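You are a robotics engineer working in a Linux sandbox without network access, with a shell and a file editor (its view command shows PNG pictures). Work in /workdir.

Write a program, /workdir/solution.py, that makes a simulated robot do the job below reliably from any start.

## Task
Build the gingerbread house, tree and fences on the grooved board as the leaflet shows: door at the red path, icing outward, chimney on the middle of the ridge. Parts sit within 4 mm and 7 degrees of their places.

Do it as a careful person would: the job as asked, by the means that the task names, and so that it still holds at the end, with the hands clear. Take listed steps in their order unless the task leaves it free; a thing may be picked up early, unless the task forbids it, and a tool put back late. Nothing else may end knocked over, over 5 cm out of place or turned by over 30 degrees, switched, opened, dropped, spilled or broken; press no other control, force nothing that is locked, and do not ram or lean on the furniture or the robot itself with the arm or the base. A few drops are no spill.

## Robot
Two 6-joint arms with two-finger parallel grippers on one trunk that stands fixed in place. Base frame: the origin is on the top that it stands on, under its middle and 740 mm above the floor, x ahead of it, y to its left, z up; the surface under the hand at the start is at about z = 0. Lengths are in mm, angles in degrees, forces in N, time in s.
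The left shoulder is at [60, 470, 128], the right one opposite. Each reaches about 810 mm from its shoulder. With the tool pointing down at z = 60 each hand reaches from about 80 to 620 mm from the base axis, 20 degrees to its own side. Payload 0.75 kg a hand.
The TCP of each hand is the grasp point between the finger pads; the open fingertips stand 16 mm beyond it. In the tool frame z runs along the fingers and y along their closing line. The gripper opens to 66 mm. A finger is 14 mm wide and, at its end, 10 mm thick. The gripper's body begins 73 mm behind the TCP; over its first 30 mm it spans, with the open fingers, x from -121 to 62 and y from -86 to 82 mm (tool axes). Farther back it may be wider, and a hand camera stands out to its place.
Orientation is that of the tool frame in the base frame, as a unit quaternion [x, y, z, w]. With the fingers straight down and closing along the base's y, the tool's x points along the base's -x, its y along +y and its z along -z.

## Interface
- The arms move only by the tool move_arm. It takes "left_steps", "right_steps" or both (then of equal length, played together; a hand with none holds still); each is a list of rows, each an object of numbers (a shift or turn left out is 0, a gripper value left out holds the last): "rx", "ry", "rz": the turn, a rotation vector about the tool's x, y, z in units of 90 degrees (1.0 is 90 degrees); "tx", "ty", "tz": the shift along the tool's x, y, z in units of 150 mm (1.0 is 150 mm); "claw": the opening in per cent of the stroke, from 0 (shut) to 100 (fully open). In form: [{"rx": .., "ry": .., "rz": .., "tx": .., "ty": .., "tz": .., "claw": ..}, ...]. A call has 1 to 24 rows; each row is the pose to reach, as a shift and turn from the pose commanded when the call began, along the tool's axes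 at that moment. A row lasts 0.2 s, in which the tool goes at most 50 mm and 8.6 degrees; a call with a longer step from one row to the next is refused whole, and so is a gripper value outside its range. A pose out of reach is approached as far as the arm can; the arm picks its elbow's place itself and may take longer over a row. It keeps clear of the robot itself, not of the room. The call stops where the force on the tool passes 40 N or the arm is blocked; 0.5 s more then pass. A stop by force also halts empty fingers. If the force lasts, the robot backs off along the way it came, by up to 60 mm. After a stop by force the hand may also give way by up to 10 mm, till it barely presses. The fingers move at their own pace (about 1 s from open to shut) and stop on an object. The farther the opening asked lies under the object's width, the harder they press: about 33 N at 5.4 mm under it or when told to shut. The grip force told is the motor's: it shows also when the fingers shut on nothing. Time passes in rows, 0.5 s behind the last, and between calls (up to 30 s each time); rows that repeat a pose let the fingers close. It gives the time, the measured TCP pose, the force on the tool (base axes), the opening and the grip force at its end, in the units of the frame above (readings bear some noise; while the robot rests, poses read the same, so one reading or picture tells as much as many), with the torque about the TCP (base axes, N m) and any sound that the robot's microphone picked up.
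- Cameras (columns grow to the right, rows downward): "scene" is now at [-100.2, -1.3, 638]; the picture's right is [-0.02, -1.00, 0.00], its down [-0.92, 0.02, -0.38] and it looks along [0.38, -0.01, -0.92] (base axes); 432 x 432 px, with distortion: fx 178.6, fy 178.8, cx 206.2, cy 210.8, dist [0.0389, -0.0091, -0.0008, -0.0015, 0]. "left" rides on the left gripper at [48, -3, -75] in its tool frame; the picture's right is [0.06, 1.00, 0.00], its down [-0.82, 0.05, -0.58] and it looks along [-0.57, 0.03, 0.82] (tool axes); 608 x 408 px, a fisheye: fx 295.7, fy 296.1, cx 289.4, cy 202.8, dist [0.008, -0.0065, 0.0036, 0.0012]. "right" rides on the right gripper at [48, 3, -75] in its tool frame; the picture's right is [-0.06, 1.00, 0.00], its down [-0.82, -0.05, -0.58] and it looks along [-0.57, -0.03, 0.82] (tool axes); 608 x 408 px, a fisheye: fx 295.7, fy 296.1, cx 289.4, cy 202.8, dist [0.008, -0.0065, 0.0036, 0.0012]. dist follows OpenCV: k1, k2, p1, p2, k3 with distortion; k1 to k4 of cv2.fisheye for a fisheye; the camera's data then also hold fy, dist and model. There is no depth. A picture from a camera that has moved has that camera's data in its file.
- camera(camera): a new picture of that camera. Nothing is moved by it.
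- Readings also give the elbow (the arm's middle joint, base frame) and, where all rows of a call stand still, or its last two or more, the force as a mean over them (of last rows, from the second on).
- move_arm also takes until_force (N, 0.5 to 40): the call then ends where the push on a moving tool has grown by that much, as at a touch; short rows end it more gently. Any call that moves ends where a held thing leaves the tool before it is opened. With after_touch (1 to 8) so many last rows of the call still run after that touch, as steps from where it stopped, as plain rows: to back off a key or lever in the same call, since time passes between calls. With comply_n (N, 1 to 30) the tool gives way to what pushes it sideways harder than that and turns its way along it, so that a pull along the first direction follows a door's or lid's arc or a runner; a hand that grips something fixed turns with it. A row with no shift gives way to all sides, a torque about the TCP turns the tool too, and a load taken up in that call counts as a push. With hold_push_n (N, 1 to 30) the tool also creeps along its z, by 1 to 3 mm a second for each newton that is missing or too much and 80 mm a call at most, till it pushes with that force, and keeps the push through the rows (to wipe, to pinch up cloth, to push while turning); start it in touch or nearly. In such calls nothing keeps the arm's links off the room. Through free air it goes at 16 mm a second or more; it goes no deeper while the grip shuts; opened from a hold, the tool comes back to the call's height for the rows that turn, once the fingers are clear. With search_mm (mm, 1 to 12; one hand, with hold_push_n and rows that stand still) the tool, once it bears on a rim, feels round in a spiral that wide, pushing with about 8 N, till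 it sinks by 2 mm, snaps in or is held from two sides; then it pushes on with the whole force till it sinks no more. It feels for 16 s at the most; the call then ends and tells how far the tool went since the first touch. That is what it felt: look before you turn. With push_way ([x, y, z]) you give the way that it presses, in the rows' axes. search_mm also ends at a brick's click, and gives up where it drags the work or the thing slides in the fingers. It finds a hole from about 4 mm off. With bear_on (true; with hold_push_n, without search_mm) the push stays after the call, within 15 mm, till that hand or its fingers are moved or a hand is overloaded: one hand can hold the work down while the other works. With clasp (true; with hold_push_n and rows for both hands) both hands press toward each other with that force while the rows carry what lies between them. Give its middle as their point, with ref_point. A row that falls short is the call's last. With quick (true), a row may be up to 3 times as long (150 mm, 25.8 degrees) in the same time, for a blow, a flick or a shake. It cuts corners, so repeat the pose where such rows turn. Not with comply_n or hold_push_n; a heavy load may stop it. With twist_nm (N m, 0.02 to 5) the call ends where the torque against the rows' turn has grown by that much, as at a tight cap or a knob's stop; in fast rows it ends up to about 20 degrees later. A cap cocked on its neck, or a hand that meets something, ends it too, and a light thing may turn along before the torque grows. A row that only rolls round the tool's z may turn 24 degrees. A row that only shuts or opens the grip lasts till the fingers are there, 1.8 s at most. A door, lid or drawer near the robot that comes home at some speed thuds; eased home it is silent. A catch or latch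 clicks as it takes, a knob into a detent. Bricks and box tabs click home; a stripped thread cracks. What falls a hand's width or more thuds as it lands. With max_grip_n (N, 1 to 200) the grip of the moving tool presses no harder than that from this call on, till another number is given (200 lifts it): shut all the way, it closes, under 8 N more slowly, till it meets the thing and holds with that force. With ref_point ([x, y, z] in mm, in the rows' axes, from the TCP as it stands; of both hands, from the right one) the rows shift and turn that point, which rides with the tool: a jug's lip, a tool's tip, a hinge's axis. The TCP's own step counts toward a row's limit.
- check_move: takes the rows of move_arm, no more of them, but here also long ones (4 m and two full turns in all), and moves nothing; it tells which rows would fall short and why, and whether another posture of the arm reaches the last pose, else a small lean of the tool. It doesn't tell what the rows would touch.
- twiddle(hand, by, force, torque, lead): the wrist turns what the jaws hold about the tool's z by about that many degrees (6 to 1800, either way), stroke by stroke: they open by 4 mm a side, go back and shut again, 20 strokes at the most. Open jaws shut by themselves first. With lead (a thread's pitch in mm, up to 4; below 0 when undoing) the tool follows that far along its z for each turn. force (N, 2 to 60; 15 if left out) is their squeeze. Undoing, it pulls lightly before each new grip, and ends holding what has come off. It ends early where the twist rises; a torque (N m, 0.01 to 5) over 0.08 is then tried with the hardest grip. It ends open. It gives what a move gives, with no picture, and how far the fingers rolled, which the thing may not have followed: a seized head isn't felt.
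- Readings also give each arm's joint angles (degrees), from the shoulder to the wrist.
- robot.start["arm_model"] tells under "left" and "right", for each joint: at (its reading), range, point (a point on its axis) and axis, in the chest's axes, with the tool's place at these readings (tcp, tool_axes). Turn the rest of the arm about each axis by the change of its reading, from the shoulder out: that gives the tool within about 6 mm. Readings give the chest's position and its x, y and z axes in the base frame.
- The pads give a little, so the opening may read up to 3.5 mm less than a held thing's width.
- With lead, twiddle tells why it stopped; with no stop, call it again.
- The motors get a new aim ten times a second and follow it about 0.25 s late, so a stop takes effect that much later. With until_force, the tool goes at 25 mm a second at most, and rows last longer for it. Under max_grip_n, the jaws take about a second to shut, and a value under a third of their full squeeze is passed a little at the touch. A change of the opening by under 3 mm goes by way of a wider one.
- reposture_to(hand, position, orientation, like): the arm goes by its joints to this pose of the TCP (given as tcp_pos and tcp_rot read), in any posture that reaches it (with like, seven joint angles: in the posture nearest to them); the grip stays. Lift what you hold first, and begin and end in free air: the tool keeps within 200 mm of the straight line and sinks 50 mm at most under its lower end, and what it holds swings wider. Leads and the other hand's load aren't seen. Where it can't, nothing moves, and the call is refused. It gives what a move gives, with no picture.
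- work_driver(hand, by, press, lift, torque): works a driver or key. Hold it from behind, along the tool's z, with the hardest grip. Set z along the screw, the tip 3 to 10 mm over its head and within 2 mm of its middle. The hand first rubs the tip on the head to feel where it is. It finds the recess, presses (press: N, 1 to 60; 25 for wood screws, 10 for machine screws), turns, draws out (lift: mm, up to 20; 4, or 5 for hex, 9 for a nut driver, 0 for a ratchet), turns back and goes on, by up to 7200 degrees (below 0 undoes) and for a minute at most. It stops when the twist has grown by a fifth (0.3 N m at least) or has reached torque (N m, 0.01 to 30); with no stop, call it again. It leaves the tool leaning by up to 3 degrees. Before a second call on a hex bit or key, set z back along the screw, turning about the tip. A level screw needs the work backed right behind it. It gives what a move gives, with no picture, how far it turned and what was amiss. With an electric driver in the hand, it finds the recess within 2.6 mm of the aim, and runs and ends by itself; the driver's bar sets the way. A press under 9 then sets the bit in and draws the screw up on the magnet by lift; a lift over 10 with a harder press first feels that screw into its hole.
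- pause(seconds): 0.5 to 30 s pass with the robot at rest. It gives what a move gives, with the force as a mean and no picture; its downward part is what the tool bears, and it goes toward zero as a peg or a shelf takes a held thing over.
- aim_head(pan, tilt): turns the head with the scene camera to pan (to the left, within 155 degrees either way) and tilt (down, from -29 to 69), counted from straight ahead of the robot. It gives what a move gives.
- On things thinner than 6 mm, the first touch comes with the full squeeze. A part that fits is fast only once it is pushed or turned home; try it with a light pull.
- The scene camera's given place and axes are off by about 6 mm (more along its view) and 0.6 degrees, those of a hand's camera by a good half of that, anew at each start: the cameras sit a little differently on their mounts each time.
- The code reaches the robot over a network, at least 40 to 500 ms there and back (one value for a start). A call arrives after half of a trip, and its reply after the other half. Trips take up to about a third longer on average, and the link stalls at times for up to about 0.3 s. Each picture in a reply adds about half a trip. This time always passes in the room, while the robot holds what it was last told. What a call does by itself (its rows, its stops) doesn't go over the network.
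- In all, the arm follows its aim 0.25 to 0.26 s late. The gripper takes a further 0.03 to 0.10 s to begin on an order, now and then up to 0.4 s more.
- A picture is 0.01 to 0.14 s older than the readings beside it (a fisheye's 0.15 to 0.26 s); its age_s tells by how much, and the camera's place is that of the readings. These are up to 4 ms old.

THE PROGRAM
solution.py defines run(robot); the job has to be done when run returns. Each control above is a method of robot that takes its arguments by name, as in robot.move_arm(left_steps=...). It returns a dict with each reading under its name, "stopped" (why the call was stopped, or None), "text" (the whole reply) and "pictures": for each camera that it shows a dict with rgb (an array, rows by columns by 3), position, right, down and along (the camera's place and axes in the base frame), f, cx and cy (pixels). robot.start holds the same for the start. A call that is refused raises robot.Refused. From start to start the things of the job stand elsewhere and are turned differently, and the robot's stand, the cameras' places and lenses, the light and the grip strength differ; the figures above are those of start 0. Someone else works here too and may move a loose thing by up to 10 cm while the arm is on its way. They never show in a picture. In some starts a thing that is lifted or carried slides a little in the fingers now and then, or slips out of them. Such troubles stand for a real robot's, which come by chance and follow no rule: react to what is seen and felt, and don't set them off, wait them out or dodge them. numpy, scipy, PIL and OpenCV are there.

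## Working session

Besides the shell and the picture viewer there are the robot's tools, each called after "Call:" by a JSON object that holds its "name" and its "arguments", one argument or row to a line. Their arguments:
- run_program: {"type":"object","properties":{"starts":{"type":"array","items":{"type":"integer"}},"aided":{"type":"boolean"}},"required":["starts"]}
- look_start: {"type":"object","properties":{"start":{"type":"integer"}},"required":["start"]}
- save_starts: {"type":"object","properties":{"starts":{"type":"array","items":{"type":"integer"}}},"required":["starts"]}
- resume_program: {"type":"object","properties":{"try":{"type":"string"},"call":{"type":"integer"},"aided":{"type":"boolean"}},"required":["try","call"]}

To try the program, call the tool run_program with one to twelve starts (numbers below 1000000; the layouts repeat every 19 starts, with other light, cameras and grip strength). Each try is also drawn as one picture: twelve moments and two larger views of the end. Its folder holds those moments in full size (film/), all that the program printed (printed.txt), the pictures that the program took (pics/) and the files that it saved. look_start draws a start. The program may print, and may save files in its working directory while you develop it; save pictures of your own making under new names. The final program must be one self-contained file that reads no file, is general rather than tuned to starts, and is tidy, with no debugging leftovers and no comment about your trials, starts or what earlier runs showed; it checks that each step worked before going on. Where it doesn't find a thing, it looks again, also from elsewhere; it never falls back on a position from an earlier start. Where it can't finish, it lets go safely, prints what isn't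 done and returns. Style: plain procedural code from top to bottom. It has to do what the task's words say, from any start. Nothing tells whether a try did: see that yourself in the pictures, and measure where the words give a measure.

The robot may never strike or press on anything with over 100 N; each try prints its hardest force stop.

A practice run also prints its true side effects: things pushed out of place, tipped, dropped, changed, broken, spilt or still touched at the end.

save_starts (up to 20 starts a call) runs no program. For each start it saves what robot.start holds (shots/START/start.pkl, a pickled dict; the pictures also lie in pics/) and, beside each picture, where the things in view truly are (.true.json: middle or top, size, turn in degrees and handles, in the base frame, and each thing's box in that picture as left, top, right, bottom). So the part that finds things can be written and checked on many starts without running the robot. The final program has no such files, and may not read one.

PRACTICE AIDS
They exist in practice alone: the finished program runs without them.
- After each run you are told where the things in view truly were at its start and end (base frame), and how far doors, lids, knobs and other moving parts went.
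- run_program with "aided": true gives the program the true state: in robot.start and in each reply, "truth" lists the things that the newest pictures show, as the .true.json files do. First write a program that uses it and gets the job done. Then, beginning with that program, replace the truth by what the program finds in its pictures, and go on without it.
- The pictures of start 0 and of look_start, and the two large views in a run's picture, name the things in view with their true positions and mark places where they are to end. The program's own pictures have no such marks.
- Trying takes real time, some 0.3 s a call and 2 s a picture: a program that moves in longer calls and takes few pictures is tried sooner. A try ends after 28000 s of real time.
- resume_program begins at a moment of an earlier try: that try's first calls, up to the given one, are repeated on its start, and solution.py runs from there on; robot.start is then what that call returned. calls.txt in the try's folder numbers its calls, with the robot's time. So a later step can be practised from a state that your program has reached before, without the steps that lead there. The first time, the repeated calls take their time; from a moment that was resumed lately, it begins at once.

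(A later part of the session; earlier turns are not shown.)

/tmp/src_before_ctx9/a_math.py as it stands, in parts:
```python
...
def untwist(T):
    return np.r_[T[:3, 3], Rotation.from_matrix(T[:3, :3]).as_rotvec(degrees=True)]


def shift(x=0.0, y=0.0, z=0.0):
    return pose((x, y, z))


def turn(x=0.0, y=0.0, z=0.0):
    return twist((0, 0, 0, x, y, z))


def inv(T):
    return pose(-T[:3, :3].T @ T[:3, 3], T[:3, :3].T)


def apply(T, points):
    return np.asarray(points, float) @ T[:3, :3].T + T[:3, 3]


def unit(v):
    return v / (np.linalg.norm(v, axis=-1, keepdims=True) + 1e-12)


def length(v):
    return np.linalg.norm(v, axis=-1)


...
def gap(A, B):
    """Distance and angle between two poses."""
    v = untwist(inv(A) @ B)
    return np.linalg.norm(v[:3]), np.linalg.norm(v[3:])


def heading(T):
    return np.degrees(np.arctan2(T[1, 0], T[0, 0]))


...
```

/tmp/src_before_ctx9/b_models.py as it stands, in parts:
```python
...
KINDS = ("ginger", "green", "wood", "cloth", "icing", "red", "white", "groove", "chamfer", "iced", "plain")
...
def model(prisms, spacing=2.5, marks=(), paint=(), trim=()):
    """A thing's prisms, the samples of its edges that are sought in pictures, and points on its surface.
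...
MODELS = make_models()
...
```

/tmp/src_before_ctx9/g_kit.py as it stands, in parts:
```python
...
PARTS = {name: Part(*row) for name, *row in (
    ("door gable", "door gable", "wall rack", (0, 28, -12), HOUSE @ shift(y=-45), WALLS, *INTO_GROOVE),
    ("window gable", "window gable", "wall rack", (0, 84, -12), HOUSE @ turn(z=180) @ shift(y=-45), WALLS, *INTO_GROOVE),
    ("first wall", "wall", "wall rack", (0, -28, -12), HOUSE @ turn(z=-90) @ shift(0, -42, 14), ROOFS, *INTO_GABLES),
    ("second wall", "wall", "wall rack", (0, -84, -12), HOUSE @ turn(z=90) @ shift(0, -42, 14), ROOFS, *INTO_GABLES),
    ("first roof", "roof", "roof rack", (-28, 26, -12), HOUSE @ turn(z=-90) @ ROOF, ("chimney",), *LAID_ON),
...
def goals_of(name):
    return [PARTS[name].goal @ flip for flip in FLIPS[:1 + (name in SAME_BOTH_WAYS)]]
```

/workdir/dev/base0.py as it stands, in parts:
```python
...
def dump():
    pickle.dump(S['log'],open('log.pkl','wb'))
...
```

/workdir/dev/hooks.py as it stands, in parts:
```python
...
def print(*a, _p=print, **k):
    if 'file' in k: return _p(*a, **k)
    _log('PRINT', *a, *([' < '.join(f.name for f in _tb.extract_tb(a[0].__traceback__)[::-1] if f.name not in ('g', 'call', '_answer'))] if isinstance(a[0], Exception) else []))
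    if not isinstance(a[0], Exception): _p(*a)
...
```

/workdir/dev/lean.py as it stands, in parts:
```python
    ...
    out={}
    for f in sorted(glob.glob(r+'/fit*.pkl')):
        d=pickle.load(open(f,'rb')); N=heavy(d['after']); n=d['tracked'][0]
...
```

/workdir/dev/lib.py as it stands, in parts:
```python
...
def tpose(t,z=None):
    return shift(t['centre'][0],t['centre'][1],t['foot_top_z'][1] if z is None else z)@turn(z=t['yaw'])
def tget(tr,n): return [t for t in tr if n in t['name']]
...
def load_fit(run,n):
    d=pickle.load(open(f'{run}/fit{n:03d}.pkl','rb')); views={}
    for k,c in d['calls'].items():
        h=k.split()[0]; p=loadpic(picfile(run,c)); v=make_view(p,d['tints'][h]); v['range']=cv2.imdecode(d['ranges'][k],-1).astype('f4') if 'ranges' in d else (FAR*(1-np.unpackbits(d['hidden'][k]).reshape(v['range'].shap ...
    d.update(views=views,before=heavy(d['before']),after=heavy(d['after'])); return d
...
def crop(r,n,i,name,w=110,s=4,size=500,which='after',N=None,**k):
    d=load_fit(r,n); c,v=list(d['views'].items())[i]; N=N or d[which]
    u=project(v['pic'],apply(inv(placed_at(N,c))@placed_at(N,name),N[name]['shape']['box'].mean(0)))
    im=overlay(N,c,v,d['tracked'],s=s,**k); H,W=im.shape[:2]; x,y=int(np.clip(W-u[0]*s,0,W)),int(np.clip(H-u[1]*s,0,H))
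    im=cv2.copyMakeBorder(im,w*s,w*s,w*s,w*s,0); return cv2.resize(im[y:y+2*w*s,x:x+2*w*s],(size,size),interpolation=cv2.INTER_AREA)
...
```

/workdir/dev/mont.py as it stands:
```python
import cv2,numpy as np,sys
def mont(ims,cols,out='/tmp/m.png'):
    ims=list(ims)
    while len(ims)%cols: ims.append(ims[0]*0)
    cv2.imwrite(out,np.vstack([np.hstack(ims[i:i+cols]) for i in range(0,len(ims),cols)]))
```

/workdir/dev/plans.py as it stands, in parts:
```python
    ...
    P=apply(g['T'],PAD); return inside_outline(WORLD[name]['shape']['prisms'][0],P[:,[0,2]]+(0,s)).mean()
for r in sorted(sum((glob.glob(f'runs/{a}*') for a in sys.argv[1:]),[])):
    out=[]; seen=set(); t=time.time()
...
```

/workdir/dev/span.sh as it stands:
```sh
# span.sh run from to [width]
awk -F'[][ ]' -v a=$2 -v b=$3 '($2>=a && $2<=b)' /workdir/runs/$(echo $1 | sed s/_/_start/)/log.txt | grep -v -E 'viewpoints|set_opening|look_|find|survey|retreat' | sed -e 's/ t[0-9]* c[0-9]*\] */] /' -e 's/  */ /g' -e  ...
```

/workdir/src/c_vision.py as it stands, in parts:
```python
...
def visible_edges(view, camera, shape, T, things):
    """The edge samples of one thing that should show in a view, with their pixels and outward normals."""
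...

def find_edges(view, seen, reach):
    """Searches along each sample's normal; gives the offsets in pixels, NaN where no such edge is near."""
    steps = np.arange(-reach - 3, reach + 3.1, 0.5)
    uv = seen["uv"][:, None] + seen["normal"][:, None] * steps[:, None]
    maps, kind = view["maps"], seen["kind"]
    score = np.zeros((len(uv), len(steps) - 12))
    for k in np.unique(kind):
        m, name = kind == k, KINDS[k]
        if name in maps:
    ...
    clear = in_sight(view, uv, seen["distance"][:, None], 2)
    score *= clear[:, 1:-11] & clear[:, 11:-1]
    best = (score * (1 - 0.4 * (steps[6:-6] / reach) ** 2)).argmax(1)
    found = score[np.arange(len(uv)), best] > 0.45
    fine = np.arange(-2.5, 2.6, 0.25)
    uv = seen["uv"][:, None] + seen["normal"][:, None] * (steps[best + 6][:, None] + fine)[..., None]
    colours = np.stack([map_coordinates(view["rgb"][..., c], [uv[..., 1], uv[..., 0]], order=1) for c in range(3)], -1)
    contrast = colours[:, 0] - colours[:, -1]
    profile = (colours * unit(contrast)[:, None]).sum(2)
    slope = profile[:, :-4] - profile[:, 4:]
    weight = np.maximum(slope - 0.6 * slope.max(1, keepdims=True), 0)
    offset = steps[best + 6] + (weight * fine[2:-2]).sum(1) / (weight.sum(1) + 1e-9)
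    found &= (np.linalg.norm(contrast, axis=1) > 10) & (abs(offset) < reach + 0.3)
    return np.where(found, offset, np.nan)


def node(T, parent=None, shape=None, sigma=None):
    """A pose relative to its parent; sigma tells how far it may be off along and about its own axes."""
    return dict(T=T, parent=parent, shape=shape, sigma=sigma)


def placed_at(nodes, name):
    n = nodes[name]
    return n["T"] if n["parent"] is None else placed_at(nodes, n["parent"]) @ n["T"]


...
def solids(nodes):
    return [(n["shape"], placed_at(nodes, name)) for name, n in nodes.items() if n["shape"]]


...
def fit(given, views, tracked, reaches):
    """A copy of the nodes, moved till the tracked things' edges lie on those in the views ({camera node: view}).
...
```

```bash
cd /workdir && sh dev/span.sh 027_138 395 470 330; cat dev/see.py
```

```text
[396] plan_carry lower tree -> right cost 1.1 goal tcp [ 9.6 0. 44.6] z [ 0. 0. -1.]
[396] place right lower tree
[399] watch_place right lower tree -> 2
[401] fit#75 OK x1 r+l lotr 75/85 bo 296/303 ch 77/83 doga 27/32 wiga 23/23 fiwa 0/0 sewa 7/16 firo 15/15 sero 12/14 |   grip[ 0.7 0.3 -0.7 -0.2 0.5 0.1]
[404] fit#76 OK x1 r+l lotr 71/87 bo 239/247 ch 79/85 doga 26/30 wiga 20/22 fiwa 0/0 sewa 7/17 firo 14/15 sero 10/14 |   grip[-0.2 0.1 0.1 -0.1 0.4 -0.1]
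[405] settle 1.1 in 1
[407] fit#77 OK x1 r+l lotr 69/83 bo 226/236 ch 79/85 doga 25/30 wiga 20/22 fiwa 0/0 sewa 8/15 firo 14/15 sero 10/14 |   grip[ 0. 0. 0.1 -0.1 -0.1 -0.1]
[410] settle 0.7 in 3
[413] sink right lower tree -> True [ 0.8 0.5 -6.6 -0.7 -0.5 -0.1] rocks 1
[414] sink right lower tree -> True [ 0.7 0.6 0.8 -0.2 -0.2 0.1] rocks 0
[416] fit#78 OK x1 r+l lotr 51/67 bo 206/214 ch 82/87 doga 25/29 wiga 22/22 fiwa 0/0 sewa 8/15 firo 14/15 sero 10/12 |   grip[-0. -0.1 0.3 0.1 -0.1 -0.1]
[416] misplacement lower tree 1.5 mm 0.4 deg [ 1.1 0.8 0.6 -0.2 -0.3 0.2] drift [0. 0. 0.]
[416] let_go right lower tree
[421] fit#79 OK x1 l+r lotr 77/102 bo 254/261 ch 80/85 doga 25/29 wiga 21/22 fiwa 0/0 sewa 8/14 firo 14/15 sero 14/14 |  lower tree[-0.1 -0.4 -2.1 0. 0.3 -0. ] 
[421] misplacement lower tree 1.8 mm 0.3 deg [ 1. 0.4 -1.4 -0.2 0.1 0.2] drift [0. 0. 0.]
[421] plan_carry upper tree -> right cost 3.6 goal tcp [-20.8 0. 31.6] z [ 0.3 0. -0.9]
[421] pick right upper tree
[425] fit#80 OK x1 r uptr 70/70 rora 99/99 fife 0/0 sefe 40/51 | roof rack spot[ 0.1 -0.1 -1. 0.1 0.1 0. ] upper tree[ 0.2 -0. -0. -0.1 -0. 0. ]
[427] fit#81 OK x1 r uptr 68/68 rora 48/48 fife 19/26 sefe 18/19 | roof rack spot[-0.2 -0.2 -1. 0. -0. -0. ] upper tree[ 0.3 0.1 -0.1 -0.3 0. -0. ]
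[432] settle 0.5 in 4
[434] plan_carry upper tree -> right cost 1.2 goal tcp [-21. 0. 30.9] z [ 0.3 0. -0.9]
[434] place right upper tree
[439] watch_place right upper tree -> 2
[441] fit#82 OK x1 r+l uptr 48/51 bo 116/125 ch 85/91 doga 40/44 wiga 39/44 fiwa 25/28 sewa 0/0 firo 64/77 sero 44/56 lotr 104/146 |   grip[ 0.4 0. -0.7 0.1 -0.6 0.2]
[444] fit#83 OK x1 r+l uptr 43/52 bo 66/66 ch 13/17 doga 28/32 wiga 41/42 fiwa 12/13 sewa 38/39 firo 44/51 sero 0/2 lotr 102/148 |   grip[ 0.3 0.1 0.2 0.3 -1.5 -0. ]
[445] settle 1.3 in 1
[447] fit#84 OK x1 r+l uptr 35/45 bo 63/63 ch 10/10 doga 18/22 wiga 41/41 fiwa 8/9 sewa 40/40 firo 44/51 sero 0/2 lotr 82/130 |   grip[ 0. 0.1 0.2 0.2 0.1 -0.1]
[448] settle 0.6 in 1
[450] sink right upper tree -> True [ 0.4 -0.1 -8. 0.7 -0.4 0.1] rocks 0
[458] sink right upper tree -> False [-1.8 -1.9 27.5 -0.8 0.4 -0.1] rocks 2
[460] fit#85 OK x13 r+l uptr 21/27 bo 68/79 ch 10/10 doga 17/23 wiga 35/36 fiwa 1/4 sewa 12/13 firo 45/51 sero 0/3 lotr 54/89 |   grip[-0.1 -0.3 -0.7 -0.6 -0.4 0.4]
[460] misplacement upper tree 27.0 mm 0.3 deg [-4.3 -0.1 26.7 -0.2 -0. -0.1] drift [ 1.5 1. -1.5]
[460] let_go right upper tree
[465] fit#86 FAIL x6 l+r uptr 0/92 bo 108/112 ch 8/9 doga 18/22 wiga 40/41 fiwa 11/14 sewa 33/33 firo 43/51 sero 0/3 lotr 60/113 |  
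[465] TROUBLE in place right upper tree : the pictures don't show the upper tree where it should be
[465] PRINT the pictures don't show the upper tree where it should be best_fit < best_fit < observe < confirm < place < carry_on < carry_on < build_in < persist
[465] recover upper tree
# see.py cols scale run:fit[:index[:before]] ...
exec(open('/workdir/dev/lib.py').read())
ims=[]
for a in sys.argv[3:]:
    a=a.split(':'); r=glob.glob('/workdir/runs/'+a[0].replace('_','_start'))[0]
    l=show_fit(r,int(a[1]),s=float(sys.argv[2]),allpts=True,which='before' if len(a)>3 else 'after')
    l=[l[int(a[2])]] if len(a)>2 and a[2] else l
    for i in l: cv2.putText(i,':'.join(a),(5,20),0,.6,(0,255,255),2)
    ims+=l
mont(ims,int(sys.argv[1]))
```

```bash
cd /workdir && cat > /tmp/t8.py <<'EOF'
exec(open('/workdir/dev/lib.py').read())
r='runs/027_start138'
rows=[]
for ns in ((84,85),):
  rows.append(np.hstack([crop(r,n,1,'lower tree',w=100,s=4,size=600) for n in ns]+[crop(r,86,0,'lower tree',w=100,s=4,size=600)]))
  rows.append(np.hstack([crop(r,n,0,'lower tree',w=150,s=4,size=600) for n in ns]+[crop(r,86,1,'lower tree',w=150,s=4,size=600)]))
cv2.imwrite('/tmp/m.png',np.vstack(rows))
EOF
rm -f /tmp/m.png; python3 /tmp/t8.py
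```

```text
(no output)
```

View /tmp/m.png

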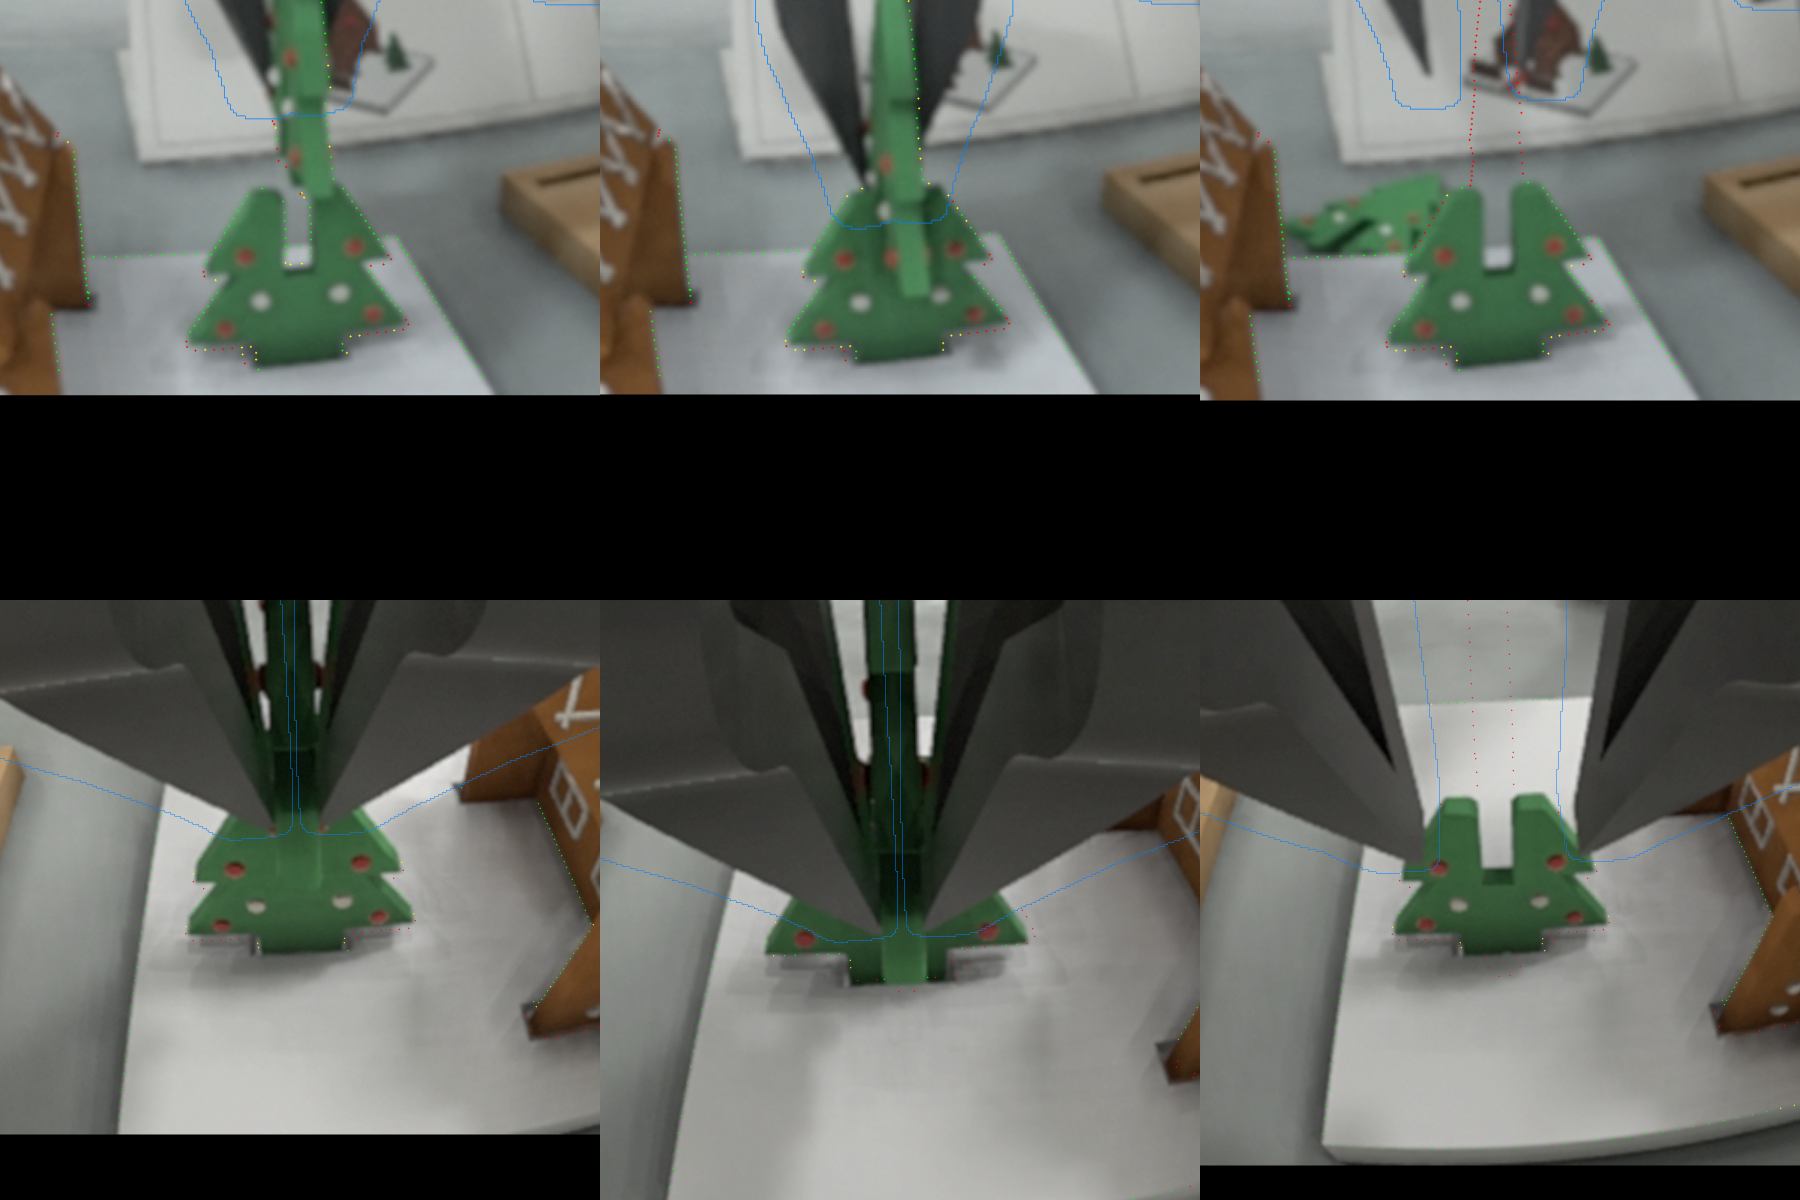

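```bash
cd /workdir && grep -n "viewpoints" runs/027_start138/log.txt | sed -n '/\[43[0-9] /p' | cut -c1-200; sh dev/span.sh 027_134 465 600 250 | grep -v settle | cut -c1-260 | head -70; cat > /tmp/t9.py <<'EOF'
exec(open('/workdir/dev/lib.py').read())
r='runs/027_start134'
import re
ns=[int(m) for m in re.findall(r'fit#(\d+) \w+ x\d+ \S\+\S lotr',open(r+'/log.txt').read())]
print(ns)
ims=[]
for n in ns[:1]+ns[3:5]+[93,94,97]:
    d=load_fit(r,n); i=[k for k in d['views']].index('left eye'); im=crop(r,n,i,'lower tree',w=75,s=4,size=600); cv2.putText(im,str(n),(5,20),0,.6,(0,255,255),2); ims.append(im)
mont(ims,3)
EOF
rm -f /tmp/m.png; python3 /tmp/t9.py
```

```text
291:[437 t1017 c201]   viewpoints left board -> [(5.06, 15.1), (5.14, 16.8), (5.21, 17.7)]
[465] fit#81 OK x1 r lotr 52/52 rora 76/77 uptr 69/70 fife 32/35 sefe 0/0 | roof rack spot[ 0.6 0.3 -1.9 0.3 0.1 -0.1] lower tree[ 0.5 0.1 -0. -0.3 0. 0. ]
[468] plan_carry lower tree -> right cost 1.1 goal tcp [ 9.8 0. 45.5] z [-0. 0. -1.]
[468] place right lower tree
[472] watch_place right lower tree -> 1
[473] fit#82 OK x1 r lotr 18/31 bo 109/110 ch 0/0 doga 0/0 wiga 0/0 fiwa 0/0 sewa 0/0 firo 0/0 sero 0/0 |  grip[-2.9 0.3 2. 0.7 -0.3 0.1]
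[475] fit#83 OK x1 r lotr 19/31 bo 70/71 ch 0/0 doga 0/0 wiga 0/0 fiwa 0/0 sewa 0/0 firo 0/0 sero 0/0 |  grip[-0.2 0. 0.3 0.2 0.7 -0. ]
[477] fit#84 OK x1 r lotr 20/32 bo 62/63 ch 0/0 doga 0/0 wiga 0/0 fiwa 0/0 sewa 0/0 firo 0/0 sero 0/0 |  grip[-0. 0. 0. 0.1 0. 0. ]
[480] sink right lower tree -> True [-1.4 0.8 -4.7 0.2 -0.1 0.2] rocks 1
[485] sink right lower tree -> False [-1.3 -0.4 7.2 -0.6 0.4 0.1] rocks 2
[486] fit#85 OK x1 r lotr 24/33 bo 54/54 ch 0/0 doga 0/8 wiga 0/0 fiwa 0/0 sewa 0/0 firo 0/0 sero 0/0 |  grip[ 0. -0. -0. -0.4 0.1 0. ]
[486] misplacement lower tree 7.6 mm 0.5 deg [-1.7 -0. 7.5 -0.1 0.5 0.1] drift [0. 0. 0.]
[488] fit#86 OK x1 r lotr 22/32 bo 69/69 ch 0/0 doga 0/4 wiga 0/0 fiwa 0/0 sewa 0/0 firo 0/0 sero 0/0 |  grip[-0.1 -0.1 0. 0.3 -0. -0.1]
[490] fit#87 OK x1 r lotr 22/32 bo 64/65 ch 0/0 doga 0/6 wiga 0/0 fiwa 0/0 sewa 0/0 firo 0/0 sero 0/0 |  grip[-0. -0. 0.1 -0. 0. 0. ]
[501] sink right lower tree -> True [-1.7 0.8 -4.1 -1.2 -1.9 -1. ] rocks 0
[506] sink right lower tree -> False [-1.3 -0.4 7.1 -0.6 0.4 0. ] rocks 2
[507] fit#88 OK x1 r lotr 24/32 bo 53/54 ch 0/0 doga 1/1 wiga 0/0 fiwa 0/0 sewa 0/0 firo 0/0 sero 0/0 |  grip[ 0. 0. 0. -0.4 0.1 0.1]
[507] misplacement lower tree 7.3 mm 0.6 deg [-0.8 0. 7.3 -0.2 0.6 0. ] drift [0. 0. 0.]
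[509] fit#89 OK x1 r lotr 22/32 bo 69/71 ch 0/0 doga 0/1 wiga 0/0 fiwa 0/0 sewa 0/0 firo 0/0 sero 0/0 |  grip[-0.1 -0.1 0.1 0.4 0. -0.1]
[511] fit#90 OK x1 r lotr 22/32 bo 63/64 ch 0/0 doga 0/6 wiga 0/0 fiwa 0/0 sewa 0/0 firo 0/0 sero 0/0 | 
[522] sink right lower tree -> True [-1.6 0.4 -4.8 -0.9 -1.6 -0.4] rocks 0
[527] sink right lower tree -> False [-1.5 -0.5 7. -0.6 0.6 0.1] rocks 2
[528] fit#91 OK x1 r lotr 23/32 bo 53/54 ch 0/0 doga 2/2 wiga 0/0 fiwa 0/0 sewa 0/0 firo 0/0 sero 0/0 |  grip[ 0. 0. 0. -0.3 0.1 0.1]
[528] misplacement lower tree 7.3 mm 0.7 deg [-1. -0.1 7.2 -0.3 0.6 -0. ] drift [0. 0. 0.]
[530] fit#92 OK x1 r lotr 21/31 bo 69/71 ch 0/0 doga 0/5 wiga 0/0 fiwa 0/0 sewa 0/0 firo 0/0 sero 0/0 |  grip[-0.1 -0.1 0.1 0.2 0. -0.1]
[530] TROUBLE in place right lower tree : the lower tree does not go into its place
[530] PRINT the lower tree does not go into its place place < carry_on < carry_on < build_in < persist
[530] recover lower tree
[537] check_grip right lower tree
[541] fit#93 FAIL x14 l+r lotr 40/91 |  grip[-0. 0. 0. -0.4 0. 0.1]
[541] TROUBLE in check_grip right lower tree : the pictures don't show the lower tree where it should be
[541] PRINT the pictures don't show the lower tree where it should be best_fit < best_fit < observe < check_grip < recover < persist
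[541] recover lower tree
[547] check_grip right lower tree
[551] fit#94 FAIL x14 l+r lotr 36/90 |  grip[-0. 0. 0.1 -0.5 0.1 0.1]
[551] TROUBLE in check_grip right lower tree : the pictures don't show the lower tree where it should be
[551] PRINT the pictures don't show the lower tree where it should be best_fit < best_fit < observe < check_grip < recover < persist
[551] recover lower tree
[557] check_grip right lower tree
[560] fit#95 OK x8 l+r lotr 68/88 |  grip[ 0.5 0.1 0.7 -0.9 -9.8 0.2]
[562] fit#96 OK x1 l bo 223/228 ch 7/10 doga 50/64 wiga 10/19 fiwa 9/16 sewa 11/16 firo 3/3 sero 0/0 | 
[562] plan_carry lower tree -> right cost 1.3 goal tcp [ 7.7 -0.3 49.2] z [-0.2 0. -1. ]
[562] place right lower tree
[567] watch_place right lower tree -> 2
[569] fit#97 FAIL x14 r+l lotr 20/67 bo 236/243 ch 71/74 doga 57/67 wiga 24/25 fiwa 10/10 sewa 9/12 firo 53/55 sero 42/56 |   grip[-0.2 -0. 0.1 0. -0. 0. ]
[569] TROUBLE in place right lower tree : the pictures don't show the lower tree where it should be
[569] PRINT the pictures don't show the lower tree where it should be best_fit < best_fit < observe < place < carry_on < carry_on < build_in < persist
[569] recover lower tree
[577] check_grip right lower tree
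[580] fit#98 OK x2 l+r lotr 69/90 |  grip[ 0.6 0. 0.8 -0. 0.3 0. ]
[582] fit#99 OK x1 l bo 100/112 ch 24/25 doga 38/38 wiga 0/0 fiwa 0/0 sewa 40/41 firo 32/37 sero 37/37 | 
[582] plan_carry lower tree -> right cost 1.3 goal tcp [ 8.3 -0.3 50. ] z [-0.2 -0. -1. ]
[582] place right lower tree
[587] watch_place right lower tree -> 2
[589] fit#100 OK x5 r+l lotr 72/90 bo 195/198 ch 84/88 doga 27/27 wiga 24/25 fiwa 0/0 sewa 3/3 firo 28/28 sero 32/41 |   grip[ 1.7 -0. 9. -0. 0.1 -0.1]
[592] fit#101 OK x1 r+l lotr 80/99 bo 161/163 ch 81/85 doga 30/32 wiga 22/23 fiwa 0/0 sewa 3/3 firo 28/28 sero 6/14 |   grip[ 0.5 0.1 -0.5 -0. -0.7 -0. ]
[595] fit#102 OK x1 r+l lotr 78/99 bo 130/136 ch 84/86 doga 23/25 wiga 22/23 fiwa 0/0 sewa 3/3 firo 28/28 sero 7/14 |   grip[ 0.4 0.1 -0.2 0.1 -0.8 -0.2]
[598] sink right lower tree -> True [ 0.1 1. -3.8 0.3 -0.9 -0.5] rocks 0
[600] sink right lower tree -> True [ 0.6 0.5 -0.3 0. -0.1 0.1] rocks 0
[93, 94, 95, 97, 98, 100, 101, 102, 103, 104]
```

View /tmp/m.png

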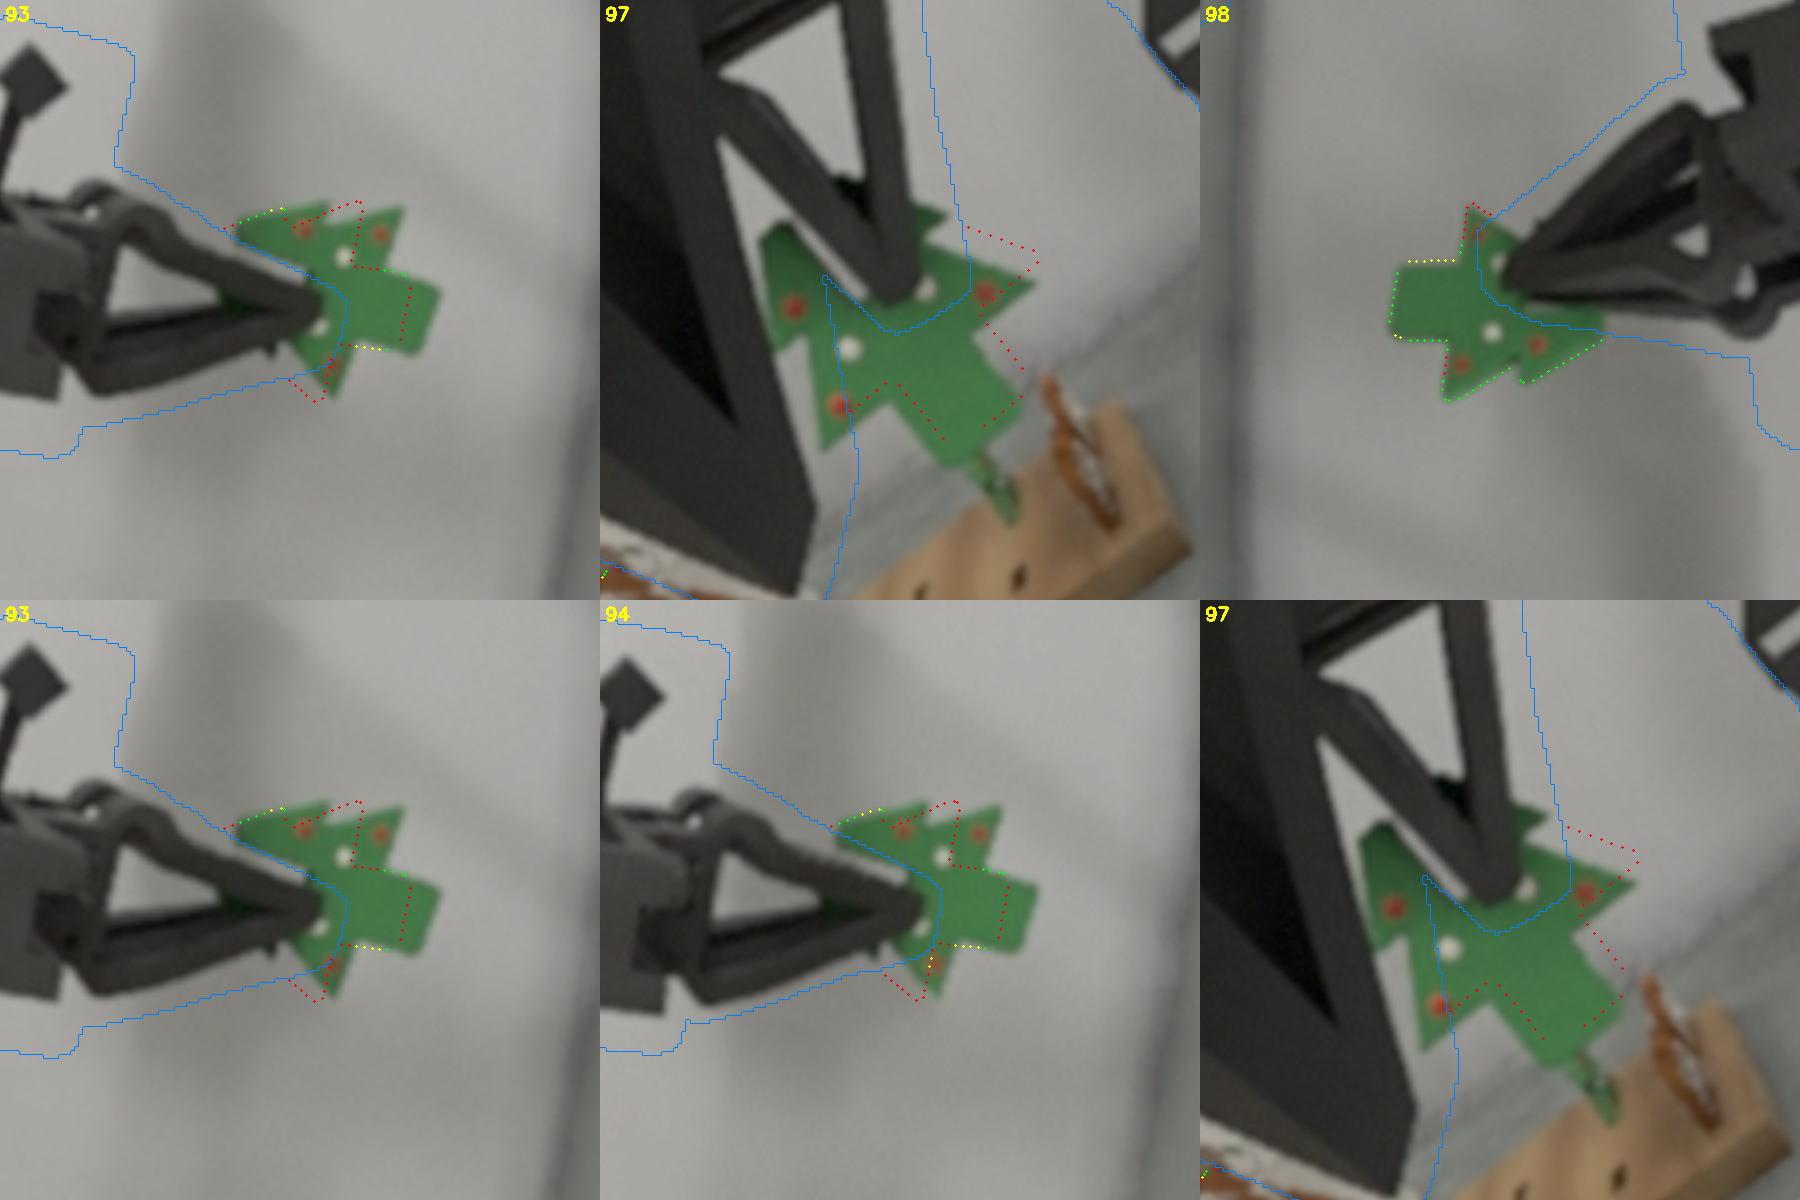

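```bash
cd /workdir && cat > /tmp/t10.py <<'EOF'
exec(open('/workdir/dev/lib.py').read())
src=open('/workdir/src/c_vision.py').read()
fs={}
for gam in (1,1.6,2.2):
    s=src.replace('profile = (colours * unit(contrast)[:, None]).sum(2)','lin=colours**%s; profile = (lin * unit(lin[:,0]-lin[:,-1])[:, None]).sum(2)'%gam); assert s!=src
    exec(s[s.index('def find_edges'):s.index('def node')],globals()); fs[gam]=find_edges
for r in sorted(sum((glob.glob(f'runs/{a}*') for a in sys.argv[1:]),[])):
  res={g:{} for g in fs}
  for f in sorted(glob.glob(r+'/fit*.pkl'))[14::4]+sorted(glob.glob(r+'/fit*.pkl'))[-22::3]:
    d=load_fit(r,int(f[-7:-4])); B=d['after']
    for gam,find_edges in fs.items():
      N=fit(B,d['views'],d['tracked'],(2,1.5))
      for c,v in d['views'].items():
        for k in d['tracked']:
          se=visible_edges(v,placed_at(N,c),N[k]['shape'],placed_at(N,k),solids(N))
          if len(se['P']):
            o=find_edges(v,se,2)
            for kk in np.unique(se['kind']): res[gam].setdefault((c[0],KINDS[kk]),[]).extend(o[se['kind']==kk])
  for c in 'lr':
    for gam in fs:
      print(r[5:],c,gam,' '.join('%s %+.2f/%.2f'%(k,np.nanmedian(o),np.nanmedian(abs(np.array(o)))) for k in ('ginger','green','white','wood','red','groove') for o in [res[gam].get((c,k),[0])]),flush=True)
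EOF
(python3 /tmp/t10.py 027_start138 027_start134 026_start118 > /tmp/a.txt 2>/dev/null & python3 /tmp/t10.py 027_start149 027_start121 027_start145 > /tmp/b.txt 2>/dev/null; wait); cat /tmp/a.txt /tmp/b.txt
```

```text
026_start118 l 1 ginger -0.03/0.16 green -0.02/0.27 white +0.01/0.11 wood -0.02/0.10 red -0.14/0.20 groove -0.35/0.41
026_start118 l 1.6 ginger +0.01/0.16 green +0.01/0.27 white -0.02/0.11 wood -0.01/0.09 red +0.05/0.17 groove -0.54/0.57
026_start118 l 2.2 ginger +0.03/0.17 green +0.06/0.28 white -0.05/0.12 wood -0.02/0.09 red +0.16/0.21 groove -0.68/0.73
026_start118 r 1 ginger -0.07/0.16 green -0.05/0.22 white +0.03/0.11 wood +0.01/0.08 red -0.23/0.23 groove -0.34/0.42
026_start118 r 1.6 ginger -0.02/0.13 green -0.02/0.20 white -0.00/0.10 wood -0.00/0.08 red -0.05/0.15 groove -0.54/0.58
026_start118 r 2.2 ginger +0.01/0.13 green +0.03/0.24 white -0.04/0.11 wood -0.00/0.08 red +0.08/0.18 groove -0.73/0.75
027_start134 l 1 ginger -0.10/0.18 green -0.14/0.26 white +0.02/0.07 wood +0.05/0.11 red -0.34/0.34 groove -0.22/0.40
027_start134 l 1.6 ginger -0.06/0.14 green -0.09/0.16 white +0.01/0.06 wood +0.02/0.11 red -0.11/0.12 groove -0.47/0.61
027_start134 l 2.2 ginger -0.03/0.15 green -0.07/0.15 white -0.02/0.07 wood -0.03/0.12 red +0.07/0.11 groove -0.77/0.80
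027_start134 r 1 ginger -0.12/0.17 green -0.10/0.24 white +0.02/0.07 wood +0.02/0.08 red -0.41/0.41 groove -0.18/0.26
027_start134 r 1.6 ginger -0.08/0.14 green -0.09/0.19 white +0.01/0.06 wood +0.01/0.07 red -0.17/0.17 groove -0.41/0.44
027_start134 r 2.2 ginger -0.06/0.14 green -0.04/0.20 white -0.01/0.07 wood -0.00/0.08 red -0.00/0.09 groove -0.72/0.72
027_start138 l 1 ginger -0.12/0.19 green -0.07/0.16 white +0.05/0.09 wood +0.02/0.12 red -0.49/0.49 groove -0.10/0.17
027_start138 l 1.6 ginger -0.09/0.15 green -0.01/0.16 white +0.03/0.08 wood -0.00/0.12 red -0.19/0.19 groove -0.29/0.29
027_start138 l 2.2 ginger -0.07/0.15 green +0.02/0.16 white -0.01/0.08 wood -0.02/0.11 red -0.00/0.11 groove -0.50/0.50
027_start138 r 1 ginger -0.07/0.15 green -0.11/0.17 white +0.03/0.09 wood +0.01/0.07 red -0.36/0.40 groove -0.08/0.26
027_start138 r 1.6 ginger -0.05/0.13 green -0.07/0.18 white +0.01/0.08 wood +0.00/0.07 red -0.11/0.19 groove -0.26/0.30
027_start138 r 2.2 ginger -0.03/0.13 green -0.04/0.19 white -0.02/0.07 wood -0.01/0.06 red +0.06/0.16 groove -0.46/0.48
027_start121 l 1 ginger -0.10/0.16 green -0.18/0.27 white +0.05/0.08 wood +0.03/0.10 red -0.29/0.30 groove -0.16/0.33
027_start121 l 1.6 ginger -0.06/0.13 green -0.15/0.25 white +0.01/0.07 wood +0.01/0.10 red -0.08/0.12 groove -0.40/0.44
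027_start121 l 2.2 ginger -0.03/0.13 green -0.14/0.23 white -0.04/0.08 wood +0.00/0.12 red +0.08/0.12 groove -0.62/0.62
027_start121 r 1 ginger -0.06/0.12 green -0.11/0.16 white +0.03/0.09 wood +0.01/0.08 red -0.20/0.20 groove -0.26/0.35
027_start121 r 1.6 ginger -0.03/0.10 green -0.05/0.15 white -0.01/0.08 wood +0.01/0.08 red -0.02/0.08 groove -0.45/0.47
027_start121 r 2.2 ginger -0.01/0.10 green -0.01/0.16 white -0.05/0.09 wood -0.00/0.09 red +0.13/0.15 groove -0.66/0.67
027_start145 l 1 ginger -0.05/0.16 green -0.11/0.19 white +0.04/0.09 wood +0.04/0.10 red -0.26/0.26 groove -0.14/0.24
027_start145 l 1.6 ginger -0.01/0.14 green -0.07/0.16 white +0.01/0.09 wood +0.01/0.10 red -0.08/0.12 groove -0.31/0.37
027_start145 l 2.2 ginger +0.02/0.15 green -0.01/0.14 white -0.03/0.10 wood -0.01/0.10 red +0.08/0.13 groove -0.50/0.52
027_start145 r 1 ginger -0.10/0.16 green -0.10/0.18 white +0.03/0.07 wood +0.00/0.09 red -0.27/0.28 groove -0.18/0.28
027_start145 r 1.6 ginger -0.08/0.13 green -0.07/0.16 white +0.00/0.07 wood +0.01/0.08 red -0.08/0.12 groove -0.39/0.41
027_start145 r 2.2 ginger -0.05/0.13 green -0.02/0.15 white -0.03/0.07 wood -0.00/0.08 red +0.03/0.10 groove -0.60/0.60
027_start149 l 1 ginger -0.11/0.17 green -0.12/0.21 white +0.04/0.08 wood +0.02/0.08 red -0.51/0.54 groove -0.29/0.33
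027_start149 l 1.6 ginger -0.08/0.13 green -0.10/0.17 white +0.02/0.07 wood +0.01/0.09 red -0.20/0.22 groove -0.68/0.69
027_start149 l 2.2 ginger -0.05/0.14 green -0.03/0.16 white -0.02/0.08 wood +0.00/0.11 red +0.02/0.12 groove -0.93/0.94
027_start149 r 1 ginger -0.04/0.13 green -0.06/0.18 white +0.02/0.08 wood -0.00/0.07 red -0.20/0.24 groove -0.14/0.26
027_start149 r 1.6 ginger -0.02/0.12 green -0.01/0.16 white -0.00/0.08 wood -0.01/0.07 red -0.05/0.14 groove -0.33/0.39
027_start149 r 2.2 ginger -0.02/0.12 green +0.02/0.16 white -0.02/0.08 wood -0.02/0.08 red +0.05/0.10 groove -0.52/0.55
```

```bash
cd /workdir && cat > /tmp/t11.py <<'EOF'
exec(open('/workdir/dev/lib.py').read())
src=open('/workdir/src/c_vision.py').read()
fs={}
for gam in (1,2,2.6):
    s=src.replace('profile = (colours * unit(contrast)[:, None]).sum(2)','lin=colours**np.where(kind==KINDS.index("groove"),1,%s)[:,None,None]; profile = (lin * unit(lin[:,0]-lin[:,-1])[:, None]).sum(2)'%gam); assert s!=src
    exec(s[s.index('def find_edges'):s.index('def node')],globals()); fs[gam]=find_edges
res={}
for r in sorted(sum((glob.glob(f'runs/{a}*') for a in sys.argv[2:]),[])):
  for f in sorted(glob.glob(r+'/fit*.pkl')):
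    p=pickle.load(open(f,'rb')); t=p['tracked'][0]
    if not(t in PARTS and p['before'][t]['parent']=='board' and 'home' not in p['before'][t] and len(p['calls'])==2): continue
    d=load_fit(r,int(f[-7:-4])); B=d['after']
    if length(untwist(inv(min(goals_of(t),key=lambda g:gap(g,B[t]['T'])[1]))@B[t]['T'])[:3])>4.5: continue
    for k,x in B.items():
      if k.endswith(' spot'): x['T']=shift(*x['T'][:2,3])@turn(z=heading(x['T']))
      x['T']=x.get('home',x['T'])
    for gam,find_edges in fs.items():
      N=fit(B,d['views'],d['tracked'],(4,2,1.5)); g=min(goals_of(t),key=lambda g:gap(g,N[t]['T'])[1]); m=N[t]['shape']['box'].mean(0)
      res.setdefault((PARTS[t].model.split()[-1] if 'gable' in t else PARTS[t].model,gam),[]).append(np.r_[apply(inv(g)@N[t]['T'],m)-m,N[t]['matched']/max(1,N[t]['shown'])])
pickle.dump(res,open(sys.argv[1],'wb'))
EOF
(python3 /tmp/t11.py /tmp/r1.pkl 027 > /tmp/a.txt 2>&1 & python3 /tmp/t11.py /tmp/r2.pkl 026 024 > /tmp/b.txt 2>&1; wait); cat /tmp/a.txt /tmp/b.txt; python3 - <<'EOF'
import pickle,numpy as np
np.set_printoptions(precision=2,suppress=True)
a,b=(pickle.load(open(f'/tmp/r{i}.pkl','rb')) for i in (1,2))
for k in sorted(a): v=np.array(a[k]+b.get(k,[])); print('%-12s'%k[0],k[1],len(v),'mean',v.mean(0),'sd',v.std(0)[:3],'max',abs(v).max(0)[:3])
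EOF
```

```text
chimney      1 21 mean [-0.08 -0.19  0.24  0.95] sd [0.54 1.32 0.46] max [1.15 2.96 2.05]
chimney      2 21 mean [-0.12 -0.24  0.08  0.95] sd [0.55 1.34 0.47] max [1.23 3.26 1.47]
chimney      2.6 21 mean [-0.12 -0.27 -0.    0.94] sd [0.56 1.37 0.54] max [1.18 3.39 1.34]
fence        1 27 mean [ 0.05  0.21 -0.39  0.82] sd [0.6  0.23 0.45] max [1.47 0.9  2.11]
fence        2 27 mean [ 0.03  0.16 -0.08  0.81] sd [0.53 0.24 0.4 ] max [1.39 0.79 1.68]
fence        2.6 27 mean [0.03 0.12 0.06 0.79] sd [0.53 0.23 0.41] max [1.36 0.68 1.56]
gable        1 49 mean [-0.06 -0.05 -0.55  0.94] sd [0.82 0.35 0.49] max [2.64 0.92 1.7 ]
gable        2 49 mean [ 0.04 -0.08 -0.19  0.93] sd [0.68 0.33 0.43] max [2.2  1.02 1.6 ]
gable        2.6 49 mean [ 0.08 -0.09 -0.04  0.92] sd [0.7  0.36 0.46] max [2.13 1.04 1.5 ]
lower tree   1 20 mean [ 1.23  0.37 -0.97  0.81] sd [0.54 0.44 0.57] max [1.97 1.26 2.4 ]
lower tree   2 20 mean [ 1.18  0.39 -0.39  0.85] sd [0.45 0.39 0.44] max [1.92 1.06 1.5 ]
lower tree   2.6 20 mean [ 1.19  0.39 -0.18  0.83] sd [0.42 0.37 0.37] max [1.89 0.98 1.09]
roof         1 40 mean [0.01 0.82 0.19 0.94] sd [1.29 0.53 0.66] max [3.37 2.15 2.53]
roof         2 40 mean [0.11 0.47 0.37 0.93] sd [1.41 0.45 0.49] max [3.74 1.71 1.92]
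roof         2.6 40 mean [0.15 0.32 0.42 0.93] sd [1.5  0.44 0.46] max [4.01 1.7  1.77]
upper tree   1 15 mean [ 0.12  0.01 -1.    0.87] sd [0.82 1.34 0.61] max [1.87 2.36 2.69]
upper tree   2 15 mean [ 0.01  0.01 -0.58  0.92] sd [0.79 1.44 0.6 ] max [1.54 2.26 1.98]
upper tree   2.6 15 mean [-0.02  0.   -0.41  0.91] sd [0.81 1.49 0.62] max [1.62 2.26 1.67]
wall         1 39 mean [ 0.07  0.14 -0.59  0.94] sd [0.75 0.75 0.72] max [1.69 2.92 2.4 ]
wall         2 39 mean [ 0.07  0.18 -0.39  0.92] sd [0.65 0.6  0.54] max [1.52 2.31 2.11]
wall         2.6 39 mean [ 0.06  0.19 -0.29  0.89] sd [0.66 0.57 0.5 ] max [1.4  2.06 2.07]
```

```bash
cd /workdir && cat dev/check.py; cat dev/vec.py
```

```text
# check.py run...: true end places against the goals, and jumps of things between pictures
exec(open('/workdir/dev/lib.py').read())
KEY={'door gable':'door','window gable':'window','wall':'side wall','roof':'roof panel','chimney':'chimney','lower tree':'lower','upper tree':'upper','fence':'fence'}
for r in sorted(sum((glob.glob(f'runs/{a}*') for a in sys.argv[1:]),[])):
    try: H=[h for h in pickle.load(open(r+'/truths.pkl','rb')) if h[1]]
    except Exception as e: print(r,'no truths'); continue
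    last={}; jumps=[]; fin={}
    for c,tr in H:
        for t in tr:
            n=t['name']; t.setdefault('yaw',0)
            if any(w in n for w in ('board','rack','leaflet','shirt','chimney')):
                if n in last and (length(np.subtract(t['centre'],last[n]['centre']))>2.5 or abs((t['yaw']-last[n]['yaw']+180)%360-180)>2.5) and not ('chimney' in n and max(t['centre'][2],last[n]['centre'][2])>28): jumps.append('%s@%d %s'%(n.split()[-2][:4]+n.split()[-1][:3],c,np.r_[np.subtract(t['centre'],last[n]['centre']),t['yaw']-last[n]['yaw']].astype(int).tolist()))
                last[n]=t
    B=tpose(last['grooved white board']); out=[]
    seen=[t for c,tr in H[-1:] for t in tr]
    for name,(m,rack,at,goal,*_) in PARTS.items():
        G=B@goal; mid=apply(G,MODELS[m]['box'].mean(0))
        c=[t for t in seen if KEY[m] in t['name']] or [t for c,tr in H[-3:] for t in tr if KEY[m] in t['name']]
        if not c: out.append('?'); continue
        t=min(c,key=lambda t:length(t['centre']-mid)); per=180 if m in('chimney','upper tree','lower tree') else 360
        d=length(t['centre']-mid); a=max(abs((t['yaw']-heading(G)+per/2)%per-per/2),abs(t['tilt']-(51.3 if m=='roof' else 0)))
        out.append('%.1f/%.0f'%(d,a) if d<15 else '-')
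    L=open(r+'/log.txt').read().strip().split('\n')
    print(r[5:],L[-1].split(']')[0]+']',' '.join(out),'troubles',sum('PRINT' in l for l in L)-1,*jumps)
# vec.py run...: true error vectors (part frame / board frame) of roofs and chimney, over time, and the program's estimates
exec(open('/workdir/dev/lib.py').read())
KEY={'roof':'roof panel','chimney':'chimney'}
for r in sorted(sum((glob.glob(f'runs/{a}*') for a in sys.argv[1:]),[])):
    try: H=[h for h in pickle.load(open(r+'/truths.pkl','rb')) if h[1]]
    except Exception as e: continue
    L=open(r+'/log.txt').read().split('\n'); print(r[5:])
    for name in ('first roof','second roof','chimney'):
        m,_,_,goal,*_=PARTS[name]; E=[]; B=None
        for c,tr in H:
            b=tget(tr,'grooved'); B=tpose(b[0]) if b else B
            if B is None: continue
            G=B@goal; mid=apply(G,MODELS[m]['box'].mean(0))
            for t in tget(tr,KEY[m]):
                e=G[:3,:3].T@(t['centre']-mid)
                if length(e)<9: E.append((c,e))
        if not E: continue
        est=[l.split('deg')[1].strip() for l in L if 'misplacement '+name in l]
        print('  ',name[:6],'true',E[-1][1].round(1),'est',est[-1][:36] if est else '', 'n',len(est))
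```

```bash
cd /workdir && cat > /tmp/t12.py <<'EOF'
exec(open('/workdir/dev/lib.py').read())
KEY={'door gable':'door','window gable':'window','wall':'side wall','roof':'roof panel','chimney':'chimney','lower tree':'lower','upper tree':'upper','fence':'fence'}
E={}
for r in sorted(glob.glob('runs/02*')+glob.glob('runs/01[5-9]*')):
    try: H=[h for h in pickle.load(open(r+'/truths.pkl','rb')) if h[1]]
    except Exception as e: continue
    if not H: continue
    tr=H[-1][1]; b=tget(tr,'grooved')
    if not b: continue
    B=tpose(b[0])
    for name,p in PARTS.items():
        mid=apply(p.goal,MODELS[p.model]['box'].mean(0))
        for t in tget(tr,KEY[p.model]):
            e=apply(inv(B),t['centre'])-mid
            if length(e)<6: E.setdefault(name,[]).append(e)
for k,v in E.items(): print('%-13s'%k,len(v),np.mean(v,0),np.std(v,0))
EOF
python3 /tmp/t12.py; python3 - <<'EOF'
import json
d=json.load(open('/workdir/shots/0/pics/000_scene.true.json')); print([k for k in d]); print([t for t in d['things'] if 'board' in t['name']])
EOF
```

```text
door gable    44 [-0.07 -0.    0.55] [0.66 0.57 0.  ]
window gable  44 [0.1  0.11 0.55] [0.76 0.74 0.  ]
first wall    41 [0.2  0.17 0.1 ] [0.62 0.8  0.  ]
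second wall   39 [-0.1   0.18  0.1 ] [0.74 0.78 0.  ]
first roof    35 [ 0.16 -0.07  0.47] [0.56 1.56 0.  ]
second roof   34 [-0.46  0.18  0.47] [0.54 1.46 0.  ]
chimney       33 [-0.14  0.19  0.3 ] [0.48 1.42 0.  ]
lower tree    31 [ 0.89  0.08 -0.1 ] [0.55 0.76 0.  ]
upper tree    29 [0.8  0.09 0.  ] [0.64 0.88 0.  ]
first fence   29 [-0.13  0.13  0.6 ] [0.76 0.67 0.  ]
second fence  29 [0.02 0.17 0.6 ] [0.74 0.44 0.  ]
['time_s', 'things']
[{'name': 'grooved white board', 'centre': [268.0, -4.0, 10.0], 'size': [280.0, 200.0, 20.0], 'yaw': -92.0, 'tilt': 0, 'foot_top_z': [0.0, 20.0], 'box': [167, 163, 242, 210]}]
```

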